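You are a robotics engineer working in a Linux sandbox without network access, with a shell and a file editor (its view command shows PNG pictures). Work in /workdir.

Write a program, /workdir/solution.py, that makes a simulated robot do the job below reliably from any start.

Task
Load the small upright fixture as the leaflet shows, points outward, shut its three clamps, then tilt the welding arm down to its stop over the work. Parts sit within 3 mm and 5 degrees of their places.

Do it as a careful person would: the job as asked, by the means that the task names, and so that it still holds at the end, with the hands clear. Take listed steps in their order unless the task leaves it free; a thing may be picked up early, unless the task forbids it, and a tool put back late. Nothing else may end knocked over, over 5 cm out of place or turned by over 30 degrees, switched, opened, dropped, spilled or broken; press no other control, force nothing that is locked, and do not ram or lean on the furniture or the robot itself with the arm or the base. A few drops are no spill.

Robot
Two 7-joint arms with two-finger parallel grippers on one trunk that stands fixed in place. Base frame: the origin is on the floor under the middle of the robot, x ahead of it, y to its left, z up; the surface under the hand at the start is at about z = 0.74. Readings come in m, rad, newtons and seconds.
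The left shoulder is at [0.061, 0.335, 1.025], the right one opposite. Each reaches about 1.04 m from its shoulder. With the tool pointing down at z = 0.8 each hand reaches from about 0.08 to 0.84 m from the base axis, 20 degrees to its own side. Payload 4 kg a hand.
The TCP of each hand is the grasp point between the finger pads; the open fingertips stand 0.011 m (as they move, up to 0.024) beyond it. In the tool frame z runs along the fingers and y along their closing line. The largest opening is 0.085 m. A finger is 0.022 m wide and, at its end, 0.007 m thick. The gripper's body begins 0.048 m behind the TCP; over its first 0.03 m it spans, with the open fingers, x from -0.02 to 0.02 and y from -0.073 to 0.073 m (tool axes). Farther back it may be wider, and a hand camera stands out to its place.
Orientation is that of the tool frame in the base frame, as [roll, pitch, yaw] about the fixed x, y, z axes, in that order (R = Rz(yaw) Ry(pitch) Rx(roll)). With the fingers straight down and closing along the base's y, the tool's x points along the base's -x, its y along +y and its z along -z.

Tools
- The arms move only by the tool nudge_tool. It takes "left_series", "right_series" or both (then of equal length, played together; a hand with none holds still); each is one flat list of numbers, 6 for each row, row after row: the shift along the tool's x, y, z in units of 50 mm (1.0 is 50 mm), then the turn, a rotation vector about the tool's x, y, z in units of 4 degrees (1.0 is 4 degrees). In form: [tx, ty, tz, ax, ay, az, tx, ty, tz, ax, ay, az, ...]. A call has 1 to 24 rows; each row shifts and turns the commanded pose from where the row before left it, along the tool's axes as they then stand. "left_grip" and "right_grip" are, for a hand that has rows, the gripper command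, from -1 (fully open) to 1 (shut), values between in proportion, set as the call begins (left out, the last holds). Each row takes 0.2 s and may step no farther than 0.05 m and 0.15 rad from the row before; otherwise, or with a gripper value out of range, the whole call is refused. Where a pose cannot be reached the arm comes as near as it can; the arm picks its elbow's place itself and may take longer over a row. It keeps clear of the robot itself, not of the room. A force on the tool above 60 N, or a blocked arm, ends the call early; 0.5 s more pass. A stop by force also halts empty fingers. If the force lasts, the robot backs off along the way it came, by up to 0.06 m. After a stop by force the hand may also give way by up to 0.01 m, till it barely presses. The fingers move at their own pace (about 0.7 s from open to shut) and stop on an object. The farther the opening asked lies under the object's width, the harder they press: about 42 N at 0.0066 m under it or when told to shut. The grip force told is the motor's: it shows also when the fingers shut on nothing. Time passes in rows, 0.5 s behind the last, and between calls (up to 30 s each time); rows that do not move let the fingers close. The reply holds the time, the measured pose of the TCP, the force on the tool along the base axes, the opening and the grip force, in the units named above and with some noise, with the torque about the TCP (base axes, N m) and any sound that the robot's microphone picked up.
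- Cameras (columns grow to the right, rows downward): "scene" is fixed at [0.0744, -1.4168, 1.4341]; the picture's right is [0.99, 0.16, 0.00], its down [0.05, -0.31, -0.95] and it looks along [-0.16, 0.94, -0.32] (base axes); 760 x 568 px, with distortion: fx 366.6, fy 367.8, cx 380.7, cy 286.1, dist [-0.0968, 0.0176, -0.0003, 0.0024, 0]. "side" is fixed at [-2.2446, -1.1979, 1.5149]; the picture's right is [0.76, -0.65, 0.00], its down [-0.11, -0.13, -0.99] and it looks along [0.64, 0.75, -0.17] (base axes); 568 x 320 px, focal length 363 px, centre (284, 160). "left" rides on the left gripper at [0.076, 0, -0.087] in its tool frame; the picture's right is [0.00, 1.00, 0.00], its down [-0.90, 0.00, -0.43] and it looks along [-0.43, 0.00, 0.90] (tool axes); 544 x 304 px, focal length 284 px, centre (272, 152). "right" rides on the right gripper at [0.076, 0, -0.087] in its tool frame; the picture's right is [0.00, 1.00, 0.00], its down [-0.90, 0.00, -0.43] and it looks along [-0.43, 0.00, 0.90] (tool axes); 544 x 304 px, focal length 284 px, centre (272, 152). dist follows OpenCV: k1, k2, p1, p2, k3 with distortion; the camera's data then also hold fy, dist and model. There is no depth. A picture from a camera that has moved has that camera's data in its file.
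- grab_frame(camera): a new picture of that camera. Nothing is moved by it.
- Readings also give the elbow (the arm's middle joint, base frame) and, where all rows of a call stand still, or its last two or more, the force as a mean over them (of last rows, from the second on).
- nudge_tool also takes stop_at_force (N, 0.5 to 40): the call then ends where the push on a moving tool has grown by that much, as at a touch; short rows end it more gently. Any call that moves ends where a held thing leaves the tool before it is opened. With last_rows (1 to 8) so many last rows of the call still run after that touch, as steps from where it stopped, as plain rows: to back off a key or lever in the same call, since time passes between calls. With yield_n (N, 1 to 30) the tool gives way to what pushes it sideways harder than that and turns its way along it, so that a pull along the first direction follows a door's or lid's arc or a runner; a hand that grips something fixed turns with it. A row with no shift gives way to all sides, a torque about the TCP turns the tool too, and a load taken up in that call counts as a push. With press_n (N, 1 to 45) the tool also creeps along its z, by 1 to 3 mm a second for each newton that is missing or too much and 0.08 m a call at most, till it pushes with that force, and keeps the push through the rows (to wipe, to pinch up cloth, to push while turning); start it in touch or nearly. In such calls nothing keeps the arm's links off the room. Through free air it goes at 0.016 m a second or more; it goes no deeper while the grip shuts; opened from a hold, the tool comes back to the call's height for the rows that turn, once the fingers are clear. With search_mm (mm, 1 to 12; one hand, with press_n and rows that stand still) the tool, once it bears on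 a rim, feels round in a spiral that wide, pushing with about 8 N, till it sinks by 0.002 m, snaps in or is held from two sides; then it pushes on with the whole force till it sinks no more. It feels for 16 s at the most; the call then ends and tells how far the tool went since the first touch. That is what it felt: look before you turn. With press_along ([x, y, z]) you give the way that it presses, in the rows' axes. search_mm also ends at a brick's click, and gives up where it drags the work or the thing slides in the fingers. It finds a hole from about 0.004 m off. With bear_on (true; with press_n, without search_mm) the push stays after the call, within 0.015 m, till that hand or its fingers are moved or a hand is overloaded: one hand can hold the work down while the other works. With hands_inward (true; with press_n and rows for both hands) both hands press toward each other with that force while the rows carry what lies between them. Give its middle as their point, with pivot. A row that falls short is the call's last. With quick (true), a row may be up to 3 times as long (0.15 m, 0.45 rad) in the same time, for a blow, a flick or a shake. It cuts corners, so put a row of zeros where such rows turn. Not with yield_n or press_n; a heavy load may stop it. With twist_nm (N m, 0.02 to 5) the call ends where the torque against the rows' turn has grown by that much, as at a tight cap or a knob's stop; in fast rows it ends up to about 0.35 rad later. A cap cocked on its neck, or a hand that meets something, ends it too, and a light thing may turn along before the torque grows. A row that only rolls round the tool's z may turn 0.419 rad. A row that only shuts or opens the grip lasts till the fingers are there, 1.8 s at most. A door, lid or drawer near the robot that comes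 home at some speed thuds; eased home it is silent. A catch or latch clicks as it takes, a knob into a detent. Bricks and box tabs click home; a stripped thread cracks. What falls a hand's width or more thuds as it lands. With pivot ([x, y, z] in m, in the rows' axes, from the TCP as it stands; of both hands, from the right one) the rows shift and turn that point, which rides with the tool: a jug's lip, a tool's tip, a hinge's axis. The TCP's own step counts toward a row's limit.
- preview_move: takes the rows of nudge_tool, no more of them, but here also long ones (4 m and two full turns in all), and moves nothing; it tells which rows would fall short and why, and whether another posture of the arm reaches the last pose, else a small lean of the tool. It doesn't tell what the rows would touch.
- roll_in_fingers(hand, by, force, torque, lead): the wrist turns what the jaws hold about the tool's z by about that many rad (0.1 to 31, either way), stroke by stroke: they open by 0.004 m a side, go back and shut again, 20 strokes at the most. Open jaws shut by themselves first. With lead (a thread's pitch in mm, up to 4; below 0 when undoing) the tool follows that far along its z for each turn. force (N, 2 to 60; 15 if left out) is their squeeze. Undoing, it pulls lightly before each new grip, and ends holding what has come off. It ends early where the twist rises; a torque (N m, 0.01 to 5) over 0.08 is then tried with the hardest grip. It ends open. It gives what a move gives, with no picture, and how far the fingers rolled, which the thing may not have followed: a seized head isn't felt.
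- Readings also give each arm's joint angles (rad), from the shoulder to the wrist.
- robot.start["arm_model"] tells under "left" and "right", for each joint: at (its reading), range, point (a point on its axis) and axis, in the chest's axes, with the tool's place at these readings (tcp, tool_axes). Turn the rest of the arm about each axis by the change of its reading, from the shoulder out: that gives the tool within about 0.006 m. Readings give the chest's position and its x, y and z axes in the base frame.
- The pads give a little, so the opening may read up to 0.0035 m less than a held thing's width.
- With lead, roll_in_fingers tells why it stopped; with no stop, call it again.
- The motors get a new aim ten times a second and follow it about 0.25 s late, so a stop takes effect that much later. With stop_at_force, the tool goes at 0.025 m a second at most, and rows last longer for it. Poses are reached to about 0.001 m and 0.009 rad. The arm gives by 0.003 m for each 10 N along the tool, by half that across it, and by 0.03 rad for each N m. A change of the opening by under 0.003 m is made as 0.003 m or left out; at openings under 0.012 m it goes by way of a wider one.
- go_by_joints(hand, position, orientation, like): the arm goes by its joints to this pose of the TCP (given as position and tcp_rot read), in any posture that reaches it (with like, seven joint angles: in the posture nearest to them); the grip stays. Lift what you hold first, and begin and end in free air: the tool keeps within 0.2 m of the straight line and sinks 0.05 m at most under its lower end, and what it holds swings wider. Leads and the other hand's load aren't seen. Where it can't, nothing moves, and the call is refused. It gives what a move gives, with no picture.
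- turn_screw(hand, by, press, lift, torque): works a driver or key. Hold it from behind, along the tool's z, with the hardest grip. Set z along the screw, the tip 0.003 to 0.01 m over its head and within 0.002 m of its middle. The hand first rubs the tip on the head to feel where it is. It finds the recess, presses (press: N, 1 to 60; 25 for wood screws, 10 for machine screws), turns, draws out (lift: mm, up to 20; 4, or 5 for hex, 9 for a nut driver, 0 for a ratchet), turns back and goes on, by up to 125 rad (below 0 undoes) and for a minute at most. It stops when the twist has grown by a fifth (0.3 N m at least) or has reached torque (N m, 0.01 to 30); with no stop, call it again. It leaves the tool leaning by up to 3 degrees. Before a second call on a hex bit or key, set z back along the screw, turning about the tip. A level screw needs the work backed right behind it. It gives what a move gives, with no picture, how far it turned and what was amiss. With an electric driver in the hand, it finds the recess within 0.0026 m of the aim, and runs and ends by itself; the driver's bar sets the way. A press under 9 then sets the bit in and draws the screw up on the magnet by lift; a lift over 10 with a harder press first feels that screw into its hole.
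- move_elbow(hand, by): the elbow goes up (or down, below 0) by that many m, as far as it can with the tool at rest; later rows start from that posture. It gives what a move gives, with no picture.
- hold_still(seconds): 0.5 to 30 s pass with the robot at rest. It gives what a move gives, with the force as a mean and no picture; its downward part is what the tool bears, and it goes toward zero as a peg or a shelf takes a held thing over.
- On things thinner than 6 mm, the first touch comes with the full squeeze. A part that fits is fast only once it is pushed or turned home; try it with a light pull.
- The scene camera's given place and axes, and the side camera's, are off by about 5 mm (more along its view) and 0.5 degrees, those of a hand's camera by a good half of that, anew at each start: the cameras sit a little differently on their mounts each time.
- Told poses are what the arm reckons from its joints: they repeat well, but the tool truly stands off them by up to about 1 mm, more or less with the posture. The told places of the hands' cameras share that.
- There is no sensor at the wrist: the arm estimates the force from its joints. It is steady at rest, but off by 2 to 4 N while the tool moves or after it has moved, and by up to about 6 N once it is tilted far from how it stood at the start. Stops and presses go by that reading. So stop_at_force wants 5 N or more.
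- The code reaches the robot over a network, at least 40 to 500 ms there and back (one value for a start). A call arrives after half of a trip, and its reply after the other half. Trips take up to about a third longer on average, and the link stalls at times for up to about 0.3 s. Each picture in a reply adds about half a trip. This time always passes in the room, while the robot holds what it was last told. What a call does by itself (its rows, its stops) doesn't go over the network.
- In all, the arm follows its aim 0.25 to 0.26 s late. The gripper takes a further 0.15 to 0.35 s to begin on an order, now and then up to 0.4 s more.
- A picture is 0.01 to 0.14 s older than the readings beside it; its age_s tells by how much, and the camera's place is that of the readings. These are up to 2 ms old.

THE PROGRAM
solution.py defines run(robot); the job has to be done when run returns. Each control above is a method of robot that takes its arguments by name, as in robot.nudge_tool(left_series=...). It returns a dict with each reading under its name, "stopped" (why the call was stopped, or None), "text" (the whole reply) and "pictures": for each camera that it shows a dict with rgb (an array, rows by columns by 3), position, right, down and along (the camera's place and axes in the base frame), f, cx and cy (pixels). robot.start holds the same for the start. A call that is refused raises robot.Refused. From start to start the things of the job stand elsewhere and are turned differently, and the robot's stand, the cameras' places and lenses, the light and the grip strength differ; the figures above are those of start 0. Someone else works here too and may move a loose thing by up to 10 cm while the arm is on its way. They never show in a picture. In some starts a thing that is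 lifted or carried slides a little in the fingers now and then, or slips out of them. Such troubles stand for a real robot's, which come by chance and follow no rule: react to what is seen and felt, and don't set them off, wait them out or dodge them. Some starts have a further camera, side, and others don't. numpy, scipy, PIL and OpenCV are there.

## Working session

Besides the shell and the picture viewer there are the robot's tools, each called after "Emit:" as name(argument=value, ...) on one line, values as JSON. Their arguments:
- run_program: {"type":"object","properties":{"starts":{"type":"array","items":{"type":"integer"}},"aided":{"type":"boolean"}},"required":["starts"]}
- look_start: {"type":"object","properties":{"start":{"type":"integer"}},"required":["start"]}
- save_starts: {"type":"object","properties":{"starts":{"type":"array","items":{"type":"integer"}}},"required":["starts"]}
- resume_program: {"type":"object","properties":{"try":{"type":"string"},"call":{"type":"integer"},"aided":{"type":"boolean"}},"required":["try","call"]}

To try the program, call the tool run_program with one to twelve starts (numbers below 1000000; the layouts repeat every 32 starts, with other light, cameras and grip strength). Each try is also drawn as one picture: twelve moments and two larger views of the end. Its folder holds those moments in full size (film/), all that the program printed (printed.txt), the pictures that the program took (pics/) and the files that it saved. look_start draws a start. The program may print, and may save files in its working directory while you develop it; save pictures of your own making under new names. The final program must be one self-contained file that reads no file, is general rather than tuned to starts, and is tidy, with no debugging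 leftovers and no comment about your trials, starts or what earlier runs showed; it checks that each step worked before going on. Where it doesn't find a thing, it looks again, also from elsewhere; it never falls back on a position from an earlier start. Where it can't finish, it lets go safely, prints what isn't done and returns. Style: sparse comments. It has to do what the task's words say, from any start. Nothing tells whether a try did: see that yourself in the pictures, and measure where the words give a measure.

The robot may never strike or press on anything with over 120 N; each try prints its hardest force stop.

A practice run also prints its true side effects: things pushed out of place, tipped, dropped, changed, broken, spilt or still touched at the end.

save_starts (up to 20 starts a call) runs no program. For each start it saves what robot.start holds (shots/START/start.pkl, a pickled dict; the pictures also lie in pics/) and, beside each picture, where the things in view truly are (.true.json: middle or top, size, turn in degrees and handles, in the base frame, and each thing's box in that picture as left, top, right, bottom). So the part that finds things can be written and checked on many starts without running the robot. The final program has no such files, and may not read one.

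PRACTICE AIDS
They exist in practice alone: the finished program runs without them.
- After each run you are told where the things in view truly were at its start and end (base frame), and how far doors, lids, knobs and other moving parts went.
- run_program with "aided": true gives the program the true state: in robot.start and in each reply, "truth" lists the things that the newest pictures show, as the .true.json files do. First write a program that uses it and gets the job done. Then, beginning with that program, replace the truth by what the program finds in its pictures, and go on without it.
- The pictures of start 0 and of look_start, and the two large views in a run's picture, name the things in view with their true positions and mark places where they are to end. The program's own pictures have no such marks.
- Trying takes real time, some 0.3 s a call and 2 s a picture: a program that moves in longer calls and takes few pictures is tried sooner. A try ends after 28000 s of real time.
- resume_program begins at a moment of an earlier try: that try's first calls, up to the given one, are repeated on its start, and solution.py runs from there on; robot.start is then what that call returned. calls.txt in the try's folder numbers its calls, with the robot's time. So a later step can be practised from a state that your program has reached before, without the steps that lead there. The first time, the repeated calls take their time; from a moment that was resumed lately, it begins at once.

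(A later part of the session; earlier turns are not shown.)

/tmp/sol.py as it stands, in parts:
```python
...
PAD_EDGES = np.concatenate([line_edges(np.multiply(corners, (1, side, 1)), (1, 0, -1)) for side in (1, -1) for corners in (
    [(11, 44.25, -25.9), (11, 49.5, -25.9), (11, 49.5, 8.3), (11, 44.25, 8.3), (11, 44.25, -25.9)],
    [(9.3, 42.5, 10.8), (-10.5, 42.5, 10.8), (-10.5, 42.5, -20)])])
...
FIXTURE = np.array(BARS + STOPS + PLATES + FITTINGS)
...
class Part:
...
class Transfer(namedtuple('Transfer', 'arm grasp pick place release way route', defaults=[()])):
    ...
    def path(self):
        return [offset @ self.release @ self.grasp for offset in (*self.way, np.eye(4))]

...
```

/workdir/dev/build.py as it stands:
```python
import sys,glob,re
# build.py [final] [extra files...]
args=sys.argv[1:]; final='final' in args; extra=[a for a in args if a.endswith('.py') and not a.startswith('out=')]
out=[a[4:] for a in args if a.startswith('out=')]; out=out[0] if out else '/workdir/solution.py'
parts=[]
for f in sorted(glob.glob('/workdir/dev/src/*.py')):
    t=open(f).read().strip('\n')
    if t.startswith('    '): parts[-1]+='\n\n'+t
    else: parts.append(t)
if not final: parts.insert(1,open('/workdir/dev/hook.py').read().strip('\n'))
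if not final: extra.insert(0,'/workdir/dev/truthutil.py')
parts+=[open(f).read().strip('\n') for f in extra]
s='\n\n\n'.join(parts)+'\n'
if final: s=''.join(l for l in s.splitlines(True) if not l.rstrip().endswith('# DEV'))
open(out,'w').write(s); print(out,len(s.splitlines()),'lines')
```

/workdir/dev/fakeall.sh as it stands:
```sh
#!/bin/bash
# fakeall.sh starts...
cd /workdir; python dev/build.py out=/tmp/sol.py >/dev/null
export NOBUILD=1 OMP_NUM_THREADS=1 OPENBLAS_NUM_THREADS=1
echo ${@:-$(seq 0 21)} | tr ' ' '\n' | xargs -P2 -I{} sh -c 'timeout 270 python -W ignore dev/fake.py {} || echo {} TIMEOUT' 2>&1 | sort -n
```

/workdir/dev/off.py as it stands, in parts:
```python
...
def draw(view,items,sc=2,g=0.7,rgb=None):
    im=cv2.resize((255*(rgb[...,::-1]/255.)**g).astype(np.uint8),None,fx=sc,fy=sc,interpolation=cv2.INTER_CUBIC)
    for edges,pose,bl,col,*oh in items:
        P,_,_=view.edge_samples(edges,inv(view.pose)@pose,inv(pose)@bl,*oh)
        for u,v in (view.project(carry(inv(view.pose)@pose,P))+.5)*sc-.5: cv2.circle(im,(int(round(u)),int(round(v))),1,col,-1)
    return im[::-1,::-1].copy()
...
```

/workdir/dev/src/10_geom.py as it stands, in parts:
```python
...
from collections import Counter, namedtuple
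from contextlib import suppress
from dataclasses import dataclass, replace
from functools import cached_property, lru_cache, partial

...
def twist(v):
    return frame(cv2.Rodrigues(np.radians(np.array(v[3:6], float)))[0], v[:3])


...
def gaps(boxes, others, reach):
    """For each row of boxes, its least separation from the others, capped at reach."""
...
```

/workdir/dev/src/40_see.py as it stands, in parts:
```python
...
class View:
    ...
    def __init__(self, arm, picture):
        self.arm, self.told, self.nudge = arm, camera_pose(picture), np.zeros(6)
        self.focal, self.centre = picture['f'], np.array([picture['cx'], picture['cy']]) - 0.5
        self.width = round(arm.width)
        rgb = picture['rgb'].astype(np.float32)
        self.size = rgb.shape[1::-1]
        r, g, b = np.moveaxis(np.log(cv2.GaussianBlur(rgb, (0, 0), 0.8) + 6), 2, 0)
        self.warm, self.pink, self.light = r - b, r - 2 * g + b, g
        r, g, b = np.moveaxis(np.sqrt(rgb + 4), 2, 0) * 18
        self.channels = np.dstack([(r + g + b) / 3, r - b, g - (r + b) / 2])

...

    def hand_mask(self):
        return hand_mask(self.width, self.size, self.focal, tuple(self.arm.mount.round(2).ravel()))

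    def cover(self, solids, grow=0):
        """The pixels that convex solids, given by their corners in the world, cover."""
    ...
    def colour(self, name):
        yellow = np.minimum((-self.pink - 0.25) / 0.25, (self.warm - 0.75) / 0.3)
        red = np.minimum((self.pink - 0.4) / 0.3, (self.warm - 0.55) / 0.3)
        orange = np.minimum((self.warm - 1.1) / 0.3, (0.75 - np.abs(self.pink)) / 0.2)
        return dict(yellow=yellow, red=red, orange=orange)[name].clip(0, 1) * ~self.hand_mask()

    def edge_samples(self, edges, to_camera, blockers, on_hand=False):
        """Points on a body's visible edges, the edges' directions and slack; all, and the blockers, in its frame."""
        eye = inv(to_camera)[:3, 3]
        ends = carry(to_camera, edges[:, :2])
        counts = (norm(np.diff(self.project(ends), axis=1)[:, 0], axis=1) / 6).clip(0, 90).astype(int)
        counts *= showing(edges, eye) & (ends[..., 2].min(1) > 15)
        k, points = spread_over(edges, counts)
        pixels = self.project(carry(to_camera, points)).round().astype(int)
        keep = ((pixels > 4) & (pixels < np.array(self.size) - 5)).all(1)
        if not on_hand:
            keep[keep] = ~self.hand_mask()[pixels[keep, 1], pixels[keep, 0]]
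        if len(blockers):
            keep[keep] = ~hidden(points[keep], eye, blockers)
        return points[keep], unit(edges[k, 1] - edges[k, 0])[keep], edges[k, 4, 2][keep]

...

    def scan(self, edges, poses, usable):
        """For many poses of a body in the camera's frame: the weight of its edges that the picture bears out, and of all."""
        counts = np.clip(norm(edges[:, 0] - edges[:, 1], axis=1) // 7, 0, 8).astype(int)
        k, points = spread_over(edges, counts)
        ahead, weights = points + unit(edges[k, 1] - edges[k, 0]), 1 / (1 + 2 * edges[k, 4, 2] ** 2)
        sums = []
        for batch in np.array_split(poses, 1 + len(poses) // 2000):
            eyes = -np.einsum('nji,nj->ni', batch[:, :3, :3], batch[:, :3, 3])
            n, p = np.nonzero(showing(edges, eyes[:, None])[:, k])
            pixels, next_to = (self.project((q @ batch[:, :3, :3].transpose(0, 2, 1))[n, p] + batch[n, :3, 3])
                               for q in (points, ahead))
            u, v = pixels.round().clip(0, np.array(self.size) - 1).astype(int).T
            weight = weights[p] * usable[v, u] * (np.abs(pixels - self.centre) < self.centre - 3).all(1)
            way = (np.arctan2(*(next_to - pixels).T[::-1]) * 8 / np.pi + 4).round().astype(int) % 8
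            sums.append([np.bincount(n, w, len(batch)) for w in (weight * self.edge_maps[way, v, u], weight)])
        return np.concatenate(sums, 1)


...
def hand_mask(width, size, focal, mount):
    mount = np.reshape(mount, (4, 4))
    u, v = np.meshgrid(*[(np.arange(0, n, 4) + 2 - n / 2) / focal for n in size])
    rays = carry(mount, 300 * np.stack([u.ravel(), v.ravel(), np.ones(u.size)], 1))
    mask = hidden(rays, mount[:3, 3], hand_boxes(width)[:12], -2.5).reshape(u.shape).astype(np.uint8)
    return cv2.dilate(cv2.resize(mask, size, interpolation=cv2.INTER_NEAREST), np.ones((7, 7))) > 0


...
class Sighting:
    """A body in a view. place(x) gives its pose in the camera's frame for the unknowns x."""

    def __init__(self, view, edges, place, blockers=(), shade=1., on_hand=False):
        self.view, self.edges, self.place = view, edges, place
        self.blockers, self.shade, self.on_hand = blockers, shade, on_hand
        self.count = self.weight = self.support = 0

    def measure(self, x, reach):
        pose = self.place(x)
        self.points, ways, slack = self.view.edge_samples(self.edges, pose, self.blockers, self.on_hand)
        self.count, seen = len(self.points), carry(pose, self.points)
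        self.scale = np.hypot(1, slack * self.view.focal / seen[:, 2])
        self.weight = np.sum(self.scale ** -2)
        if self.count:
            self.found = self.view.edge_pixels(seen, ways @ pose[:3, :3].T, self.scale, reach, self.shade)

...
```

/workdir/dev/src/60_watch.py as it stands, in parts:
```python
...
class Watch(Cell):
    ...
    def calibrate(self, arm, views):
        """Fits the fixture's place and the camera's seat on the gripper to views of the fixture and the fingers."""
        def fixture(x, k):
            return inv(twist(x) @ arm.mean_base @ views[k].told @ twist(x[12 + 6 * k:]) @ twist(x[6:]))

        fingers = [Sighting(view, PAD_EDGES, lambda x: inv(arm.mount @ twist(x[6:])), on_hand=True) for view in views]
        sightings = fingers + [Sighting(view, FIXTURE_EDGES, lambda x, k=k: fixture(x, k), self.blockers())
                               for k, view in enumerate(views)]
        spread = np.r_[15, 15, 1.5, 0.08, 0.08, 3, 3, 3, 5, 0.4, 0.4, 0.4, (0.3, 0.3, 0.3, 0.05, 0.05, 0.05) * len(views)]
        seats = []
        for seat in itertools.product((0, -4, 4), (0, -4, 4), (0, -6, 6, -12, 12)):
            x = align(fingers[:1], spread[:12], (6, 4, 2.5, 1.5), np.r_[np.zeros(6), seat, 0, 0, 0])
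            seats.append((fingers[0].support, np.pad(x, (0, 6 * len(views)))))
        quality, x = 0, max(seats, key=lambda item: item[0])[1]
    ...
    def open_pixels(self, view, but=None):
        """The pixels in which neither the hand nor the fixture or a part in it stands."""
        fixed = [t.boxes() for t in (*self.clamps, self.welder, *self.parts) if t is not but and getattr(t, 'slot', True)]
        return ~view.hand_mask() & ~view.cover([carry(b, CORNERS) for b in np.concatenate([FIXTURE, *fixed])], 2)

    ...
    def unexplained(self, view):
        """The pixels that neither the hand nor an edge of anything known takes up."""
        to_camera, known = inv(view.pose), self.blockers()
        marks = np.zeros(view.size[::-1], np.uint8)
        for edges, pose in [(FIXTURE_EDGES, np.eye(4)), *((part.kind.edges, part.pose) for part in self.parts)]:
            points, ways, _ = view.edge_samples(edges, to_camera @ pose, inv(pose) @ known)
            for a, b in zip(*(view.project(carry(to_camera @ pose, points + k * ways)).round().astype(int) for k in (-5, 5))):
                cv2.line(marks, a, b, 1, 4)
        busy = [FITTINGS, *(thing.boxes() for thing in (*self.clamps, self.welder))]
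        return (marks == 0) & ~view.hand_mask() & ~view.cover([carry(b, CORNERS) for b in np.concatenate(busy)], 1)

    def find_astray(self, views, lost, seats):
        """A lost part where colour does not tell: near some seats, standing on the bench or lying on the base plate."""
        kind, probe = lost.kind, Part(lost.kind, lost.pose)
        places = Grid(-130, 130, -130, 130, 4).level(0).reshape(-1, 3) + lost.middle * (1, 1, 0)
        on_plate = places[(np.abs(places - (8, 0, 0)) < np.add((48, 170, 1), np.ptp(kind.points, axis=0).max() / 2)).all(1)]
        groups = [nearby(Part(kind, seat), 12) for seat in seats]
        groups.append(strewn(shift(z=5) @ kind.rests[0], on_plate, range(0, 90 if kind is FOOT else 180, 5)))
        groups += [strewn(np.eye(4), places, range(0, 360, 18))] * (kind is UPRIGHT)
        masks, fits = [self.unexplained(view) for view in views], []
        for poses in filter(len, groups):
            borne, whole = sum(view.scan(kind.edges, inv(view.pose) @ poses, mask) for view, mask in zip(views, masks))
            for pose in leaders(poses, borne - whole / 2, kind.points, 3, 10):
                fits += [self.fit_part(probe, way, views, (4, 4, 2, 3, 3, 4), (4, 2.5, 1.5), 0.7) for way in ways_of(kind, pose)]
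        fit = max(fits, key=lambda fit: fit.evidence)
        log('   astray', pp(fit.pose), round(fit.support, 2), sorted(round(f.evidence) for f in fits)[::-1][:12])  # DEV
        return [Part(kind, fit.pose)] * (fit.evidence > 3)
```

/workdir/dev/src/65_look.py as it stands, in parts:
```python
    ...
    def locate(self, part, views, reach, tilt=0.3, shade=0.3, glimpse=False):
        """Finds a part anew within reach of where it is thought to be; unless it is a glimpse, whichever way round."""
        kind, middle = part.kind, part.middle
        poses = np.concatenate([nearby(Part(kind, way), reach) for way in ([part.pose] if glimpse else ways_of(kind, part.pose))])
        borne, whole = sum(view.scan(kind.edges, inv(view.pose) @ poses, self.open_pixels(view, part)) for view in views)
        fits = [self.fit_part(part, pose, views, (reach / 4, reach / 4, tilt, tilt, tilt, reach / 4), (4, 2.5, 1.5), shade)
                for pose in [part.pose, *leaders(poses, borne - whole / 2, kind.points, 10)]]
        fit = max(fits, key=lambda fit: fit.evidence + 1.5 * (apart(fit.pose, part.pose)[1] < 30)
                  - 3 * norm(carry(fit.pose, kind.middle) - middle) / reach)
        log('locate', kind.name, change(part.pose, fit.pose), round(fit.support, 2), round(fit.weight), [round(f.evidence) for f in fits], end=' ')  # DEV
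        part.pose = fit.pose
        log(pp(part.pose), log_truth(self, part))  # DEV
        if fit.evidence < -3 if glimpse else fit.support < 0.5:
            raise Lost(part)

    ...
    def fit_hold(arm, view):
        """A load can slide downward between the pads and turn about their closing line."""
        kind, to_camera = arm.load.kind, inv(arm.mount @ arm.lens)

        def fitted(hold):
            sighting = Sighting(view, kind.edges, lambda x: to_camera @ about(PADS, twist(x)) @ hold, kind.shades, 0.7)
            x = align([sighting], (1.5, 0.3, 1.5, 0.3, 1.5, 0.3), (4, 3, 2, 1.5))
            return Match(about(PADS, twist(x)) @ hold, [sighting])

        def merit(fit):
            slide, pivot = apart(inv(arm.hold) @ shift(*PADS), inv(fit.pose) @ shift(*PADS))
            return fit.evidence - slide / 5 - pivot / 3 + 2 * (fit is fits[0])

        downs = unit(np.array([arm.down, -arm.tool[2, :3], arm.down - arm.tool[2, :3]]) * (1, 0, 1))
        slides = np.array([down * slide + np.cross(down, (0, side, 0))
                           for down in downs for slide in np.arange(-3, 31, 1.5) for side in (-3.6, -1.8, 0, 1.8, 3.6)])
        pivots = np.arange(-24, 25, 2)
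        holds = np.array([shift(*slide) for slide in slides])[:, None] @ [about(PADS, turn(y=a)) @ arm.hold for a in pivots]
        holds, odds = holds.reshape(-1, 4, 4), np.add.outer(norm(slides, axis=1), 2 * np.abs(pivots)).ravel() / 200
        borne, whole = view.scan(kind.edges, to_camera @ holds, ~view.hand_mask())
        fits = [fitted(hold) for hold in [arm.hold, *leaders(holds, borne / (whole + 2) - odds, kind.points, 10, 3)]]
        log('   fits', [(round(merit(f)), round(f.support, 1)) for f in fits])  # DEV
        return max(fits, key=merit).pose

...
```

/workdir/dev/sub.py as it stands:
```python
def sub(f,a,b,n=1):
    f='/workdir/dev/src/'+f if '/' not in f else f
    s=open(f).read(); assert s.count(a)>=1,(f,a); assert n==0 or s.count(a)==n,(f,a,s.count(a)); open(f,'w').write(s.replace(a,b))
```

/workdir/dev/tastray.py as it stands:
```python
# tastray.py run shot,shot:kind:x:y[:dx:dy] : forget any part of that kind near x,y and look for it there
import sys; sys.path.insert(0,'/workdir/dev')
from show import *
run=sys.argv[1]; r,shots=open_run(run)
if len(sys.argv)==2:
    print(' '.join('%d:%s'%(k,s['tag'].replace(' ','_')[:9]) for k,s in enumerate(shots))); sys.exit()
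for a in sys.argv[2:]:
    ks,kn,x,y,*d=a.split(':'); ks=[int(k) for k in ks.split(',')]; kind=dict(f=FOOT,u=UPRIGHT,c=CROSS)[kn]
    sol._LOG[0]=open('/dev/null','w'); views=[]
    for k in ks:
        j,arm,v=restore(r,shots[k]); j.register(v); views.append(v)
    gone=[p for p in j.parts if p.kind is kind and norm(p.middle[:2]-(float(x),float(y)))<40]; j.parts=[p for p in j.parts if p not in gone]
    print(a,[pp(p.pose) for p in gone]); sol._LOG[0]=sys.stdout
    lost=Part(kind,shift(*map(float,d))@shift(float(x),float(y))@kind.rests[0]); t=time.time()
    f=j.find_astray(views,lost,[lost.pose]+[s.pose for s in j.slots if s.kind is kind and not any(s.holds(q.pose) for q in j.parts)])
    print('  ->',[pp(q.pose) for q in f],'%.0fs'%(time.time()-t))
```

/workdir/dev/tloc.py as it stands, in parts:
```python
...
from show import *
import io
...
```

```bash
cd /workdir; export OMP_NUM_THREADS=1 OPENBLAS_NUM_THREADS=1; python - <<'EOF'
import sys; sys.path.insert(0,'/workdir/dev')
from sub import sub
sub('60_watch.py',"return [Part(kind, fit.pose)] * (fit.evidence > 3)","return [Part(kind, fit.pose)] if fit.evidence > 3 else []")
EOF
timeout 550 python -W ignore dev/tastray.py runs/013_start3 38:u:0:-75:30:20 40,41:u:0:-75:30:20 42,43,44:u:0:-75 2,3:u:-40:-75 2,3:f:-40:-75 0,1:c:0:-75 40,41:f:0:75:-30:0  22:u:-36:228:60:40 38:u:-100:-200
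```

```text
38:u:0:-75:30:20 []
   astray [  0.6 -74.9  35.3] [ -0.   -0.7 176.1] 0.87 [27, 18, 17, 17, 16, 11, 8, 8, 8, 7, 7, 7]
  -> ['[  0.6 -74.9  35.3] [ -0.   -0.7 176.1]'] 7s
40,41:u:0:-75:30:20 []
   astray [-13.7 -76.7  34.9] [ -1.1   0.2 -88.2] 0.74 [12, 12, 12, 12, 12, 11, 11, 11, 11, 10, 10, 9]
  -> ['[-13.7 -76.7  34.9] [ -1.1   0.2 -88.2]'] 13s
42,43,44:u:0:-75 []
   astray [ 14.4 -72.6  35.1] [   0.5    3.2 -172.8] 0.8 [18, 18, 18, 18, 18, 18, 17, 17, 17, 17, 16, 16]
  -> ['[ 14.4 -72.6  35.1] [   0.5    3.2 -172.8]'] 20s
2,3:u:-40:-75 []
   astray [-11.3 -48.1   0.8] [  -0.5   -2.4 -130. ] 0.49 [-1, -2, -3, -3, -4, -5, -5, -6, -6, -7, -8, -8]
  -> [] 14s
2,3:f:-40:-75 []
   astray [-43.   27.2   4.5] [ 0.2 -0.8  1.1] 0.85 [7, 5, 3, 1, 1, 0, -1, -4, -7, -8, -8, -9]
  -> ['[-43.   27.2   4.5] [ 0.2 -0.8  1.1]'] 2s
0,1:c:0:-75 []
   astray [14.4  1.7 77.2] [ 0.2 -1.  -3.8] 0.53 [2, 2, 2, -2, -6, -7, -7, -7, -8]
  -> [] 6s
40,41:f:0:75:-30:0 ['[-0.5 75.3 30.2] [-0.3 -0.9 -3.9]']
   astray [ 79.3 -20.4   4.7] [ 0.2 -0.2  9.7] 0.83 [5, 2, 2, 1, 0, 0, 0, 0, 0]
  -> ['[ 79.3 -20.4   4.7] [ 0.2 -0.2  9.7]'] 2s
22:u:-36:228:60:40 ['[-36.2 227.7   0. ] [  0.   0. -90.]']
   astray [-36.3 227.    0.1] [  0.1  -0.3 -89.9] 0.93 [23, 23, 18, 12, 10, 8, 8, 6, 6, 6, 5, 4]
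  -> ['[-36.3 227.    0.1] [  0.1  -0.3 -89.9]'] 4s
38:u:-100:-200 []
   astray [  0.6 -74.9  35.3] [ -0.   -0.7 176.1] 0.87 [27, 18, 17, 17, 16, 11, 9, 8, 8, 7, 7, 6]
  -> ['[  0.6 -74.9  35.3] [ -0.   -0.7 176.1]'] 5s
```

```bash
cd /workdir; export OMP_NUM_THREADS=1 OPENBLAS_NUM_THREADS=1; python - <<'EOF'
import sys; sys.path.insert(0,'/workdir/dev')
from sub import sub
f='40_see.py'
sub(f,"        self.width = round(arm.width)\n        rgb = picture['rgb'].astype(np.float32)\n        self.size = rgb.shape[1::-1]\n",
"        rgb = picture['rgb'].astype(np.float32)\n        self.size = rgb.shape[1::-1]\n        self.usable = ~hand_mask(round(arm.width), self.size, self.focal, tuple(arm.mount.round(2).ravel()))\n")
sub(f,'''    def hand_mask(self):
        return hand_mask(self.width, self.size, self.focal, tuple(self.arm.mount.round(2).ravel()))
''','''    def within(self, pixels):
        """The same view with other pixels to go by."""
        view = copy(self)
        view.usable = pixels
        return view
''')
sub(f,"* ~self.hand_mask()","* self.usable")
sub(f,"def edge_samples(self, edges, to_camera, blockers, on_hand=False):","def edge_samples(self, edges, to_camera, blockers):")
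sub(f,'''        if not on_hand:
            keep[keep] = ~self.hand_mask()[pixels[keep, 1], pixels[keep, 0]]
''','''        keep[keep] = self.usable[pixels[keep, 1], pixels[keep, 0]]
''')
sub(f,"def scan(self, edges, poses, usable):","def scan(self, edges, poses):")
sub(f,"weights[p] * usable[v, u]","weights[p] * self.usable[v, u]")
sub(f,"blockers=(), shade=1., on_hand=False):","blockers=(), shade=1.):")
sub(f,"self.blockers, self.shade, self.on_hand = blockers, shade, on_hand","self.blockers, self.shade = blockers, shade")
sub(f,"pose, self.blockers, self.on_hand)","pose, self.blockers)")
sub('10_geom.py',"from contextlib import suppress\n","from contextlib import suppress\nfrom copy import copy\n")
f='60_watch.py'
sub(f,"fingers = [Sighting(view, PAD_EDGES, lambda x: inv(arm.mount @ twist(x[6:])), on_hand=True) for view in views]",
"fingers = [Sighting(view.within(np.ones_like(view.usable)), PAD_EDGES, lambda x: inv(arm.mount @ twist(x[6:])))\n                   for view in views]")
sub(f,"return ~view.hand_mask() & ~view.cover(","return view.usable & ~view.cover(")
sub(f,"(marks == 0) & ~view.hand_mask() &","(marks == 0) & view.usable &")
sub(f,'''        masks, fits = [self.unexplained(view) for view in views], []
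''','''        views, fits = [view.within(self.unexplained(view)) for view in views], []
''')
sub(f,"sum(view.scan(kind.edges, inv(view.pose) @ poses, mask) for view, mask in zip(views, masks))","sum(view.scan(kind.edges, inv(view.pose) @ poses) for view in views)")
sub(f,'''        for poses in filter(len, groups):
''','''        for poses in groups:
            poses = poses[gaps(poses[:, None] @ kind.boxes, FIXTURE, 0) > -3.5] if len(poses) else poses
            if not len(poses):
                continue
''')
f='65_look.py'
sub(f,"sum(view.scan(kind.edges, inv(view.pose) @ poses, self.open_pixels(view, part)) for view in views)","sum(view.within(self.open_pixels(view, part)).scan(kind.edges, inv(view.pose) @ poses) for view in views)")
sub(f,"view.scan(kind.edges, to_camera @ holds, ~view.hand_mask())","view.scan(kind.edges, to_camera @ holds)")
EOF
grep -n "hand_mask" dev/src/*.py; timeout 550 python -W ignore dev/tastray.py runs/013_start3 38:u:0:-75:30:20 40,41:u:0:-75:30:20 42,43,44:u:0:-75 2,3:u:-40:-75 2,3:f:-40:-75 0,1:c:0:-75 40,41:f:0:75:-30:0  22:u:-36:228:60:40 9:f:0:-75:-30:10 17:f:0:75:-30:10;  timeout 200 python dev/show.py runs/013_start3 3 1 40 41 42 43 44 38 2>&1 | tail -5
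```

```text
dev/src/40_see.py:11:        self.usable = ~hand_mask(round(arm.width), self.size, self.focal, tuple(arm.mount.round(2).ravel()))
dev/src/40_see.py:146:def hand_mask(width, size, focal, mount):
38:u:0:-75:30:20 []
   astray [  1.8 -75.   34.9] [ -0.1  -0.5 176.4] 0.82 [16, 10, 10, 9, 8, 8, 5, 5, 3, 3, 3, 2]
  -> ['[  1.8 -75.   34.9] [ -0.1  -0.5 176.4]'] 8s
40,41:u:0:-75:30:20 []
   astray [ -4.4 -76.8  34.9] [  0.1  -2.  -87.5] 0.86 [6, 6, 5, 5, 5, 5, 5, 4, 3, 3, 3, 3]
  -> ['[ -4.4 -76.8  34.9] [  0.1  -2.  -87.5]'] 9s
42,43,44:u:0:-75 []
   astray [-11.9 -75.2  34.8] [  0.1  -0.5 -83.5] 0.97 [13, 13, 13, 12, 12, 11, 11, 11, 11, 10, 10, 9]
  -> ['[-11.9 -75.2  34.8] [  0.1  -0.5 -83.5]'] 12s
2,3:u:-40:-75 []
   astray [-115.5   -8.4    0. ] [   0.8    0.3 -125.9] 0.3 [-6, -6, -6, -6, -6, -6, -6, -6, -6, -6, -6, -6]
  -> [] 10s
2,3:f:-40:-75 []
   astray [  0.2 -73.9  29.6] [ 0.  -0.   1.2] 0.6 [1, 0, 0, 0, 0, -3, -4, -4, -4]
  -> [] 2s
0,1:c:0:-75 []
   astray [-12.7  -2.9  79.3] [-1.  -0.  -2.1] 0.3 [-4, -5, -6, -6, -7, -7]
  -> [] 5s
40,41:f:0:75:-30:0 ['[-0.5 75.3 30.2] [-0.3 -0.9 -3.9]']
   astray [ 81.2 -19.4   5.4] [-0.   0.1 10.8] 0.83 [2, 2, 0, 0, 0, 0]
  -> [] 2s
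22:u:-36:228:60:40 ['[-36.2 227.7   0. ] [  0.   0. -90.]']
   astray [-35.9 227.    0.2] [  0.2  -0.3 -89.9] 0.92 [22, 21, 17, 13, 8, 8, 7, 5, 5, 5, 5, 2]
  -> ['[-35.9 227.    0.2] [  0.2  -0.3 -89.9]'] 5s
9:f:0:-75:-30:10 ['[  0.8 -75.3  29.8] [0. 0. 0.]']
   astray [ -0.3 -75.2  29.5] [ 0.4  0.4 -0. ] 1.0 [6, 0, 0, 0, -1, -4, -5, -6, -6]
  -> ['[ -0.3 -75.2  29.5] [ 0.4  0.4 -0. ]'] 1s
17:f:0:75:-30:10 ['[-0.6 75.9 29.8] [0. 0. 0.]']
   astray [-0.2 70.3 29.8] [-0.7 -0.3 -6.6] 0.83 [6, 5, 5, 0, 0, 0]
  -> ['[-0.2 70.3 29.8] [-0.7 -0.3 -6.6]'] 1s
```

View /tmp/a.png

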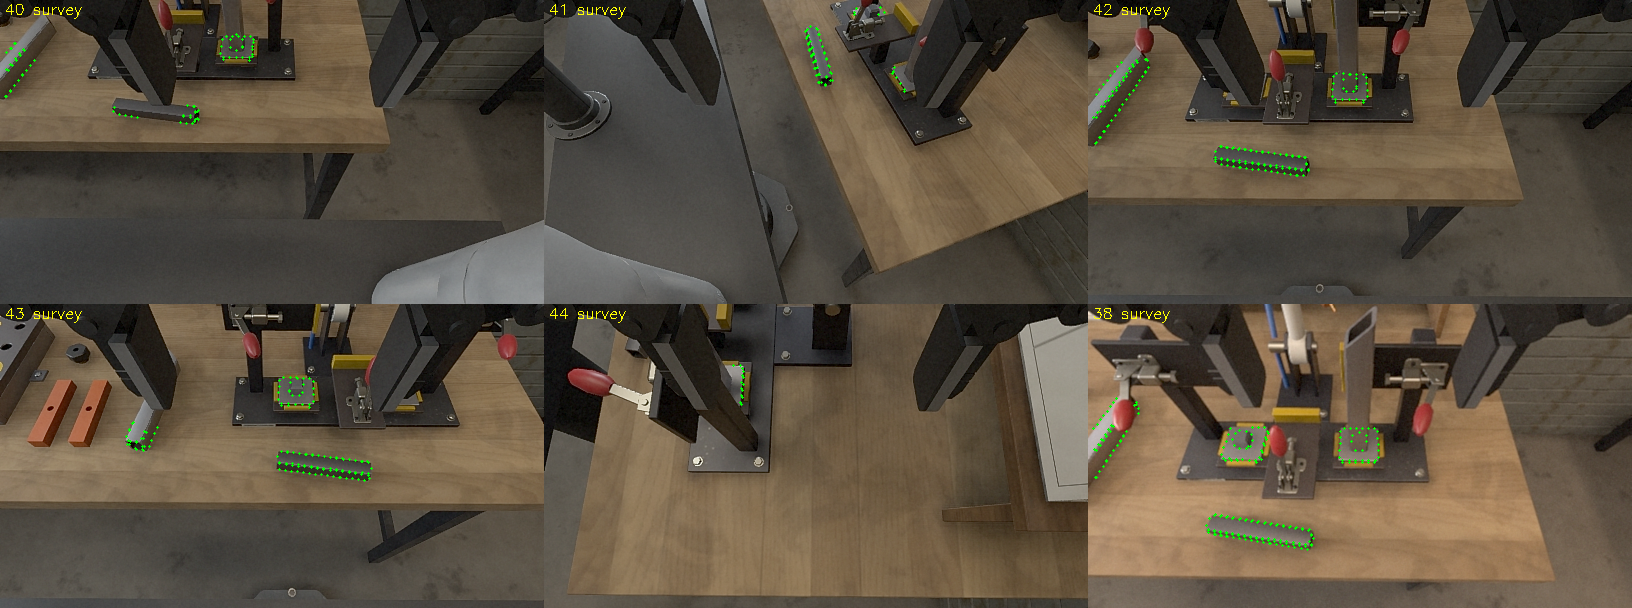

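```bash
cd /workdir; export OMP_NUM_THREADS=1 OPENBLAS_NUM_THREADS=1; sed -i 's/P,_,_=view.edge_samples(edges,inv(view.pose)@pose,inv(pose)@bl,\*oh)/P,_,_=view.edge_samples(edges,inv(view.pose)@pose,inv(pose)@bl)/' dev/off.py; cat dev/tsurvey.py | head -30; (timeout 250 dev/fakeall.sh 7 > /tmp/f.txt &) ; sleep 2; NOBUILD=1 timeout 300 python -W ignore dev/tloc.py runs/013_start12 | cut -c1-60 | awk '{print $2,$3,$4,$5,$6,$7,$8}' | tr '\n' ';' | cut -c1-1500; sleep 20; cat /tmp/f.txt
```

```text
import sys; sys.path.insert(0,'/workdir/dev')
from show import *
for run in sys.argv[1:]:
    r,shots=open_run(run); j=Job(r); views=[View(a,r.start['pictures'][a.name]) for a in j.arms]
    for a in j.arms: a.base=a.mean_base=shots[-1]['base']
    own=[s for s in shots if s['tag']=='']
    for s in own:
        a=j.arms[s['hand']=='left']; a.readings.update(s['last']); a.readings['truth']=r.start['truth']; views.append(View(a,s['pic']))
    for a in j.arms[::-1]: j.calibrate(a,[v for v in views if v.arm is a])
    j.arms_in_use=list(j.arms)
    def no(*a,**k): raise NoWay('x')
    j.look=no
    try: j.survey(views)
    except Missing as e: print(e)
    j.map_bench(views)
4 insp foot [-0.51 0.07 -0.14 0.;5 conf foot [ 0.57 -0.04 -0.19;9 sett foot [-0.68 -0.9 0.17 -0.13;10 insp foot [ 0.46 -0.22 -0.14;11 conf foot [-5.06 -5.13 0. -0.;13 insp foot [-0.43 -1.23 -0.16 0.05;14 conf foot [ 1.74 0.67 -0.32;18 sett foot [ 0.08 0.33 0.1;19 insp upright [-0.19 -0.17 1.71 -0.11;20 conf upright [-0.14 0.6 -0.25 0.24;23 insp upright [ 0.68 0.21 -0.02;24 conf upright [-0.68 0.13 0.06 0.11;28 sett upright [ 0.73 0.52 0.26;29 insp upright [ 0.06 0.69 -0.24;30 conf upright [ 0.04 -0.27 1.98;33 insp upright [-2.75 1.19 0.03 0.05;34 conf upright [-0.19 -0.35 -0.01 -0.01;38 sett upright [ 0.07 -0. -0.04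;39 insp cross tube [-0.2 -0.57 -0.03;40 conf cross tube [-0.06 -0.21 -0.01;44 sett cross tube [ 2.01 -0.26;
```

```bash
cd /workdir; sleep 15; cat /tmp/f.txt; sed -i 's/try: j.survey(views)/try: j.find_parts(views)/' dev/tsurvey.py; export OMP_NUM_THREADS=1 OPENBLAS_NUM_THREADS=1; timeout 200 python -W ignore dev/tsurvey.py runs/013_start12 runs/013_start3 2>&1 | grep -E "^part|not found|Error" | cut -c1-150; python dev/build.py
```

```text
7 parts 5 t=518 calls=220 swings=25 pics=53 cpu=36 l> l> l_ l> l_ l> l> 
part foot [ -99.5 -137.4   -0. ] [ 0.   0.  34.9] ERR [-0.5 -0.4 -0.  -0.1  0. ]
part foot [  37.4 -244.3   -0.1] [ 0.   0.  77.9] ERR [-0.6 -0.3 -0.1 -0.1  0. ]
part upright [-104.4  303.4   12.2] [-42.2  90.  -34.9] ERR [-0.3  0.2  0.3  0.4 90. ]
part upright [-13.2 240.8  11.9] [32.1 89.9 17.5] ERR [-0.3  0.6  0.  -0.6 90. ]
part cross tube [-93.4 123.6   9.9] [  0.    0.  170.9] ERR [-0.4 -0.4 -0.1 -0.1  0. ]
part foot [ -81.  -207.4    0. ] [-0.  -0.  49.5] ERR [-0.  -0.4  0.  -0.5  0. ]
part upright [-82.  299.1  12.3] [12.1 89.9  4.1] ERR [-0.   0.4  0.3  0.  90. ]
part foot [ 143.1 -170.6   -0. ] [-0.  -0.  45.2] ERR [ 0.1 -0.6 -0.   0.2  0. ]
part upright [-129.6  202.6   12.3] [-19.7  90.  -16.5] ERR [-0.9  0.8  0.3  0.2 90. ]
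part cross tube [-111.1   41.2   10. ] [  0.    0.  172.1] ERR [-0.1  0.2 -0.   0.1  0. ]
/workdir/solution.py 2211 lines
```

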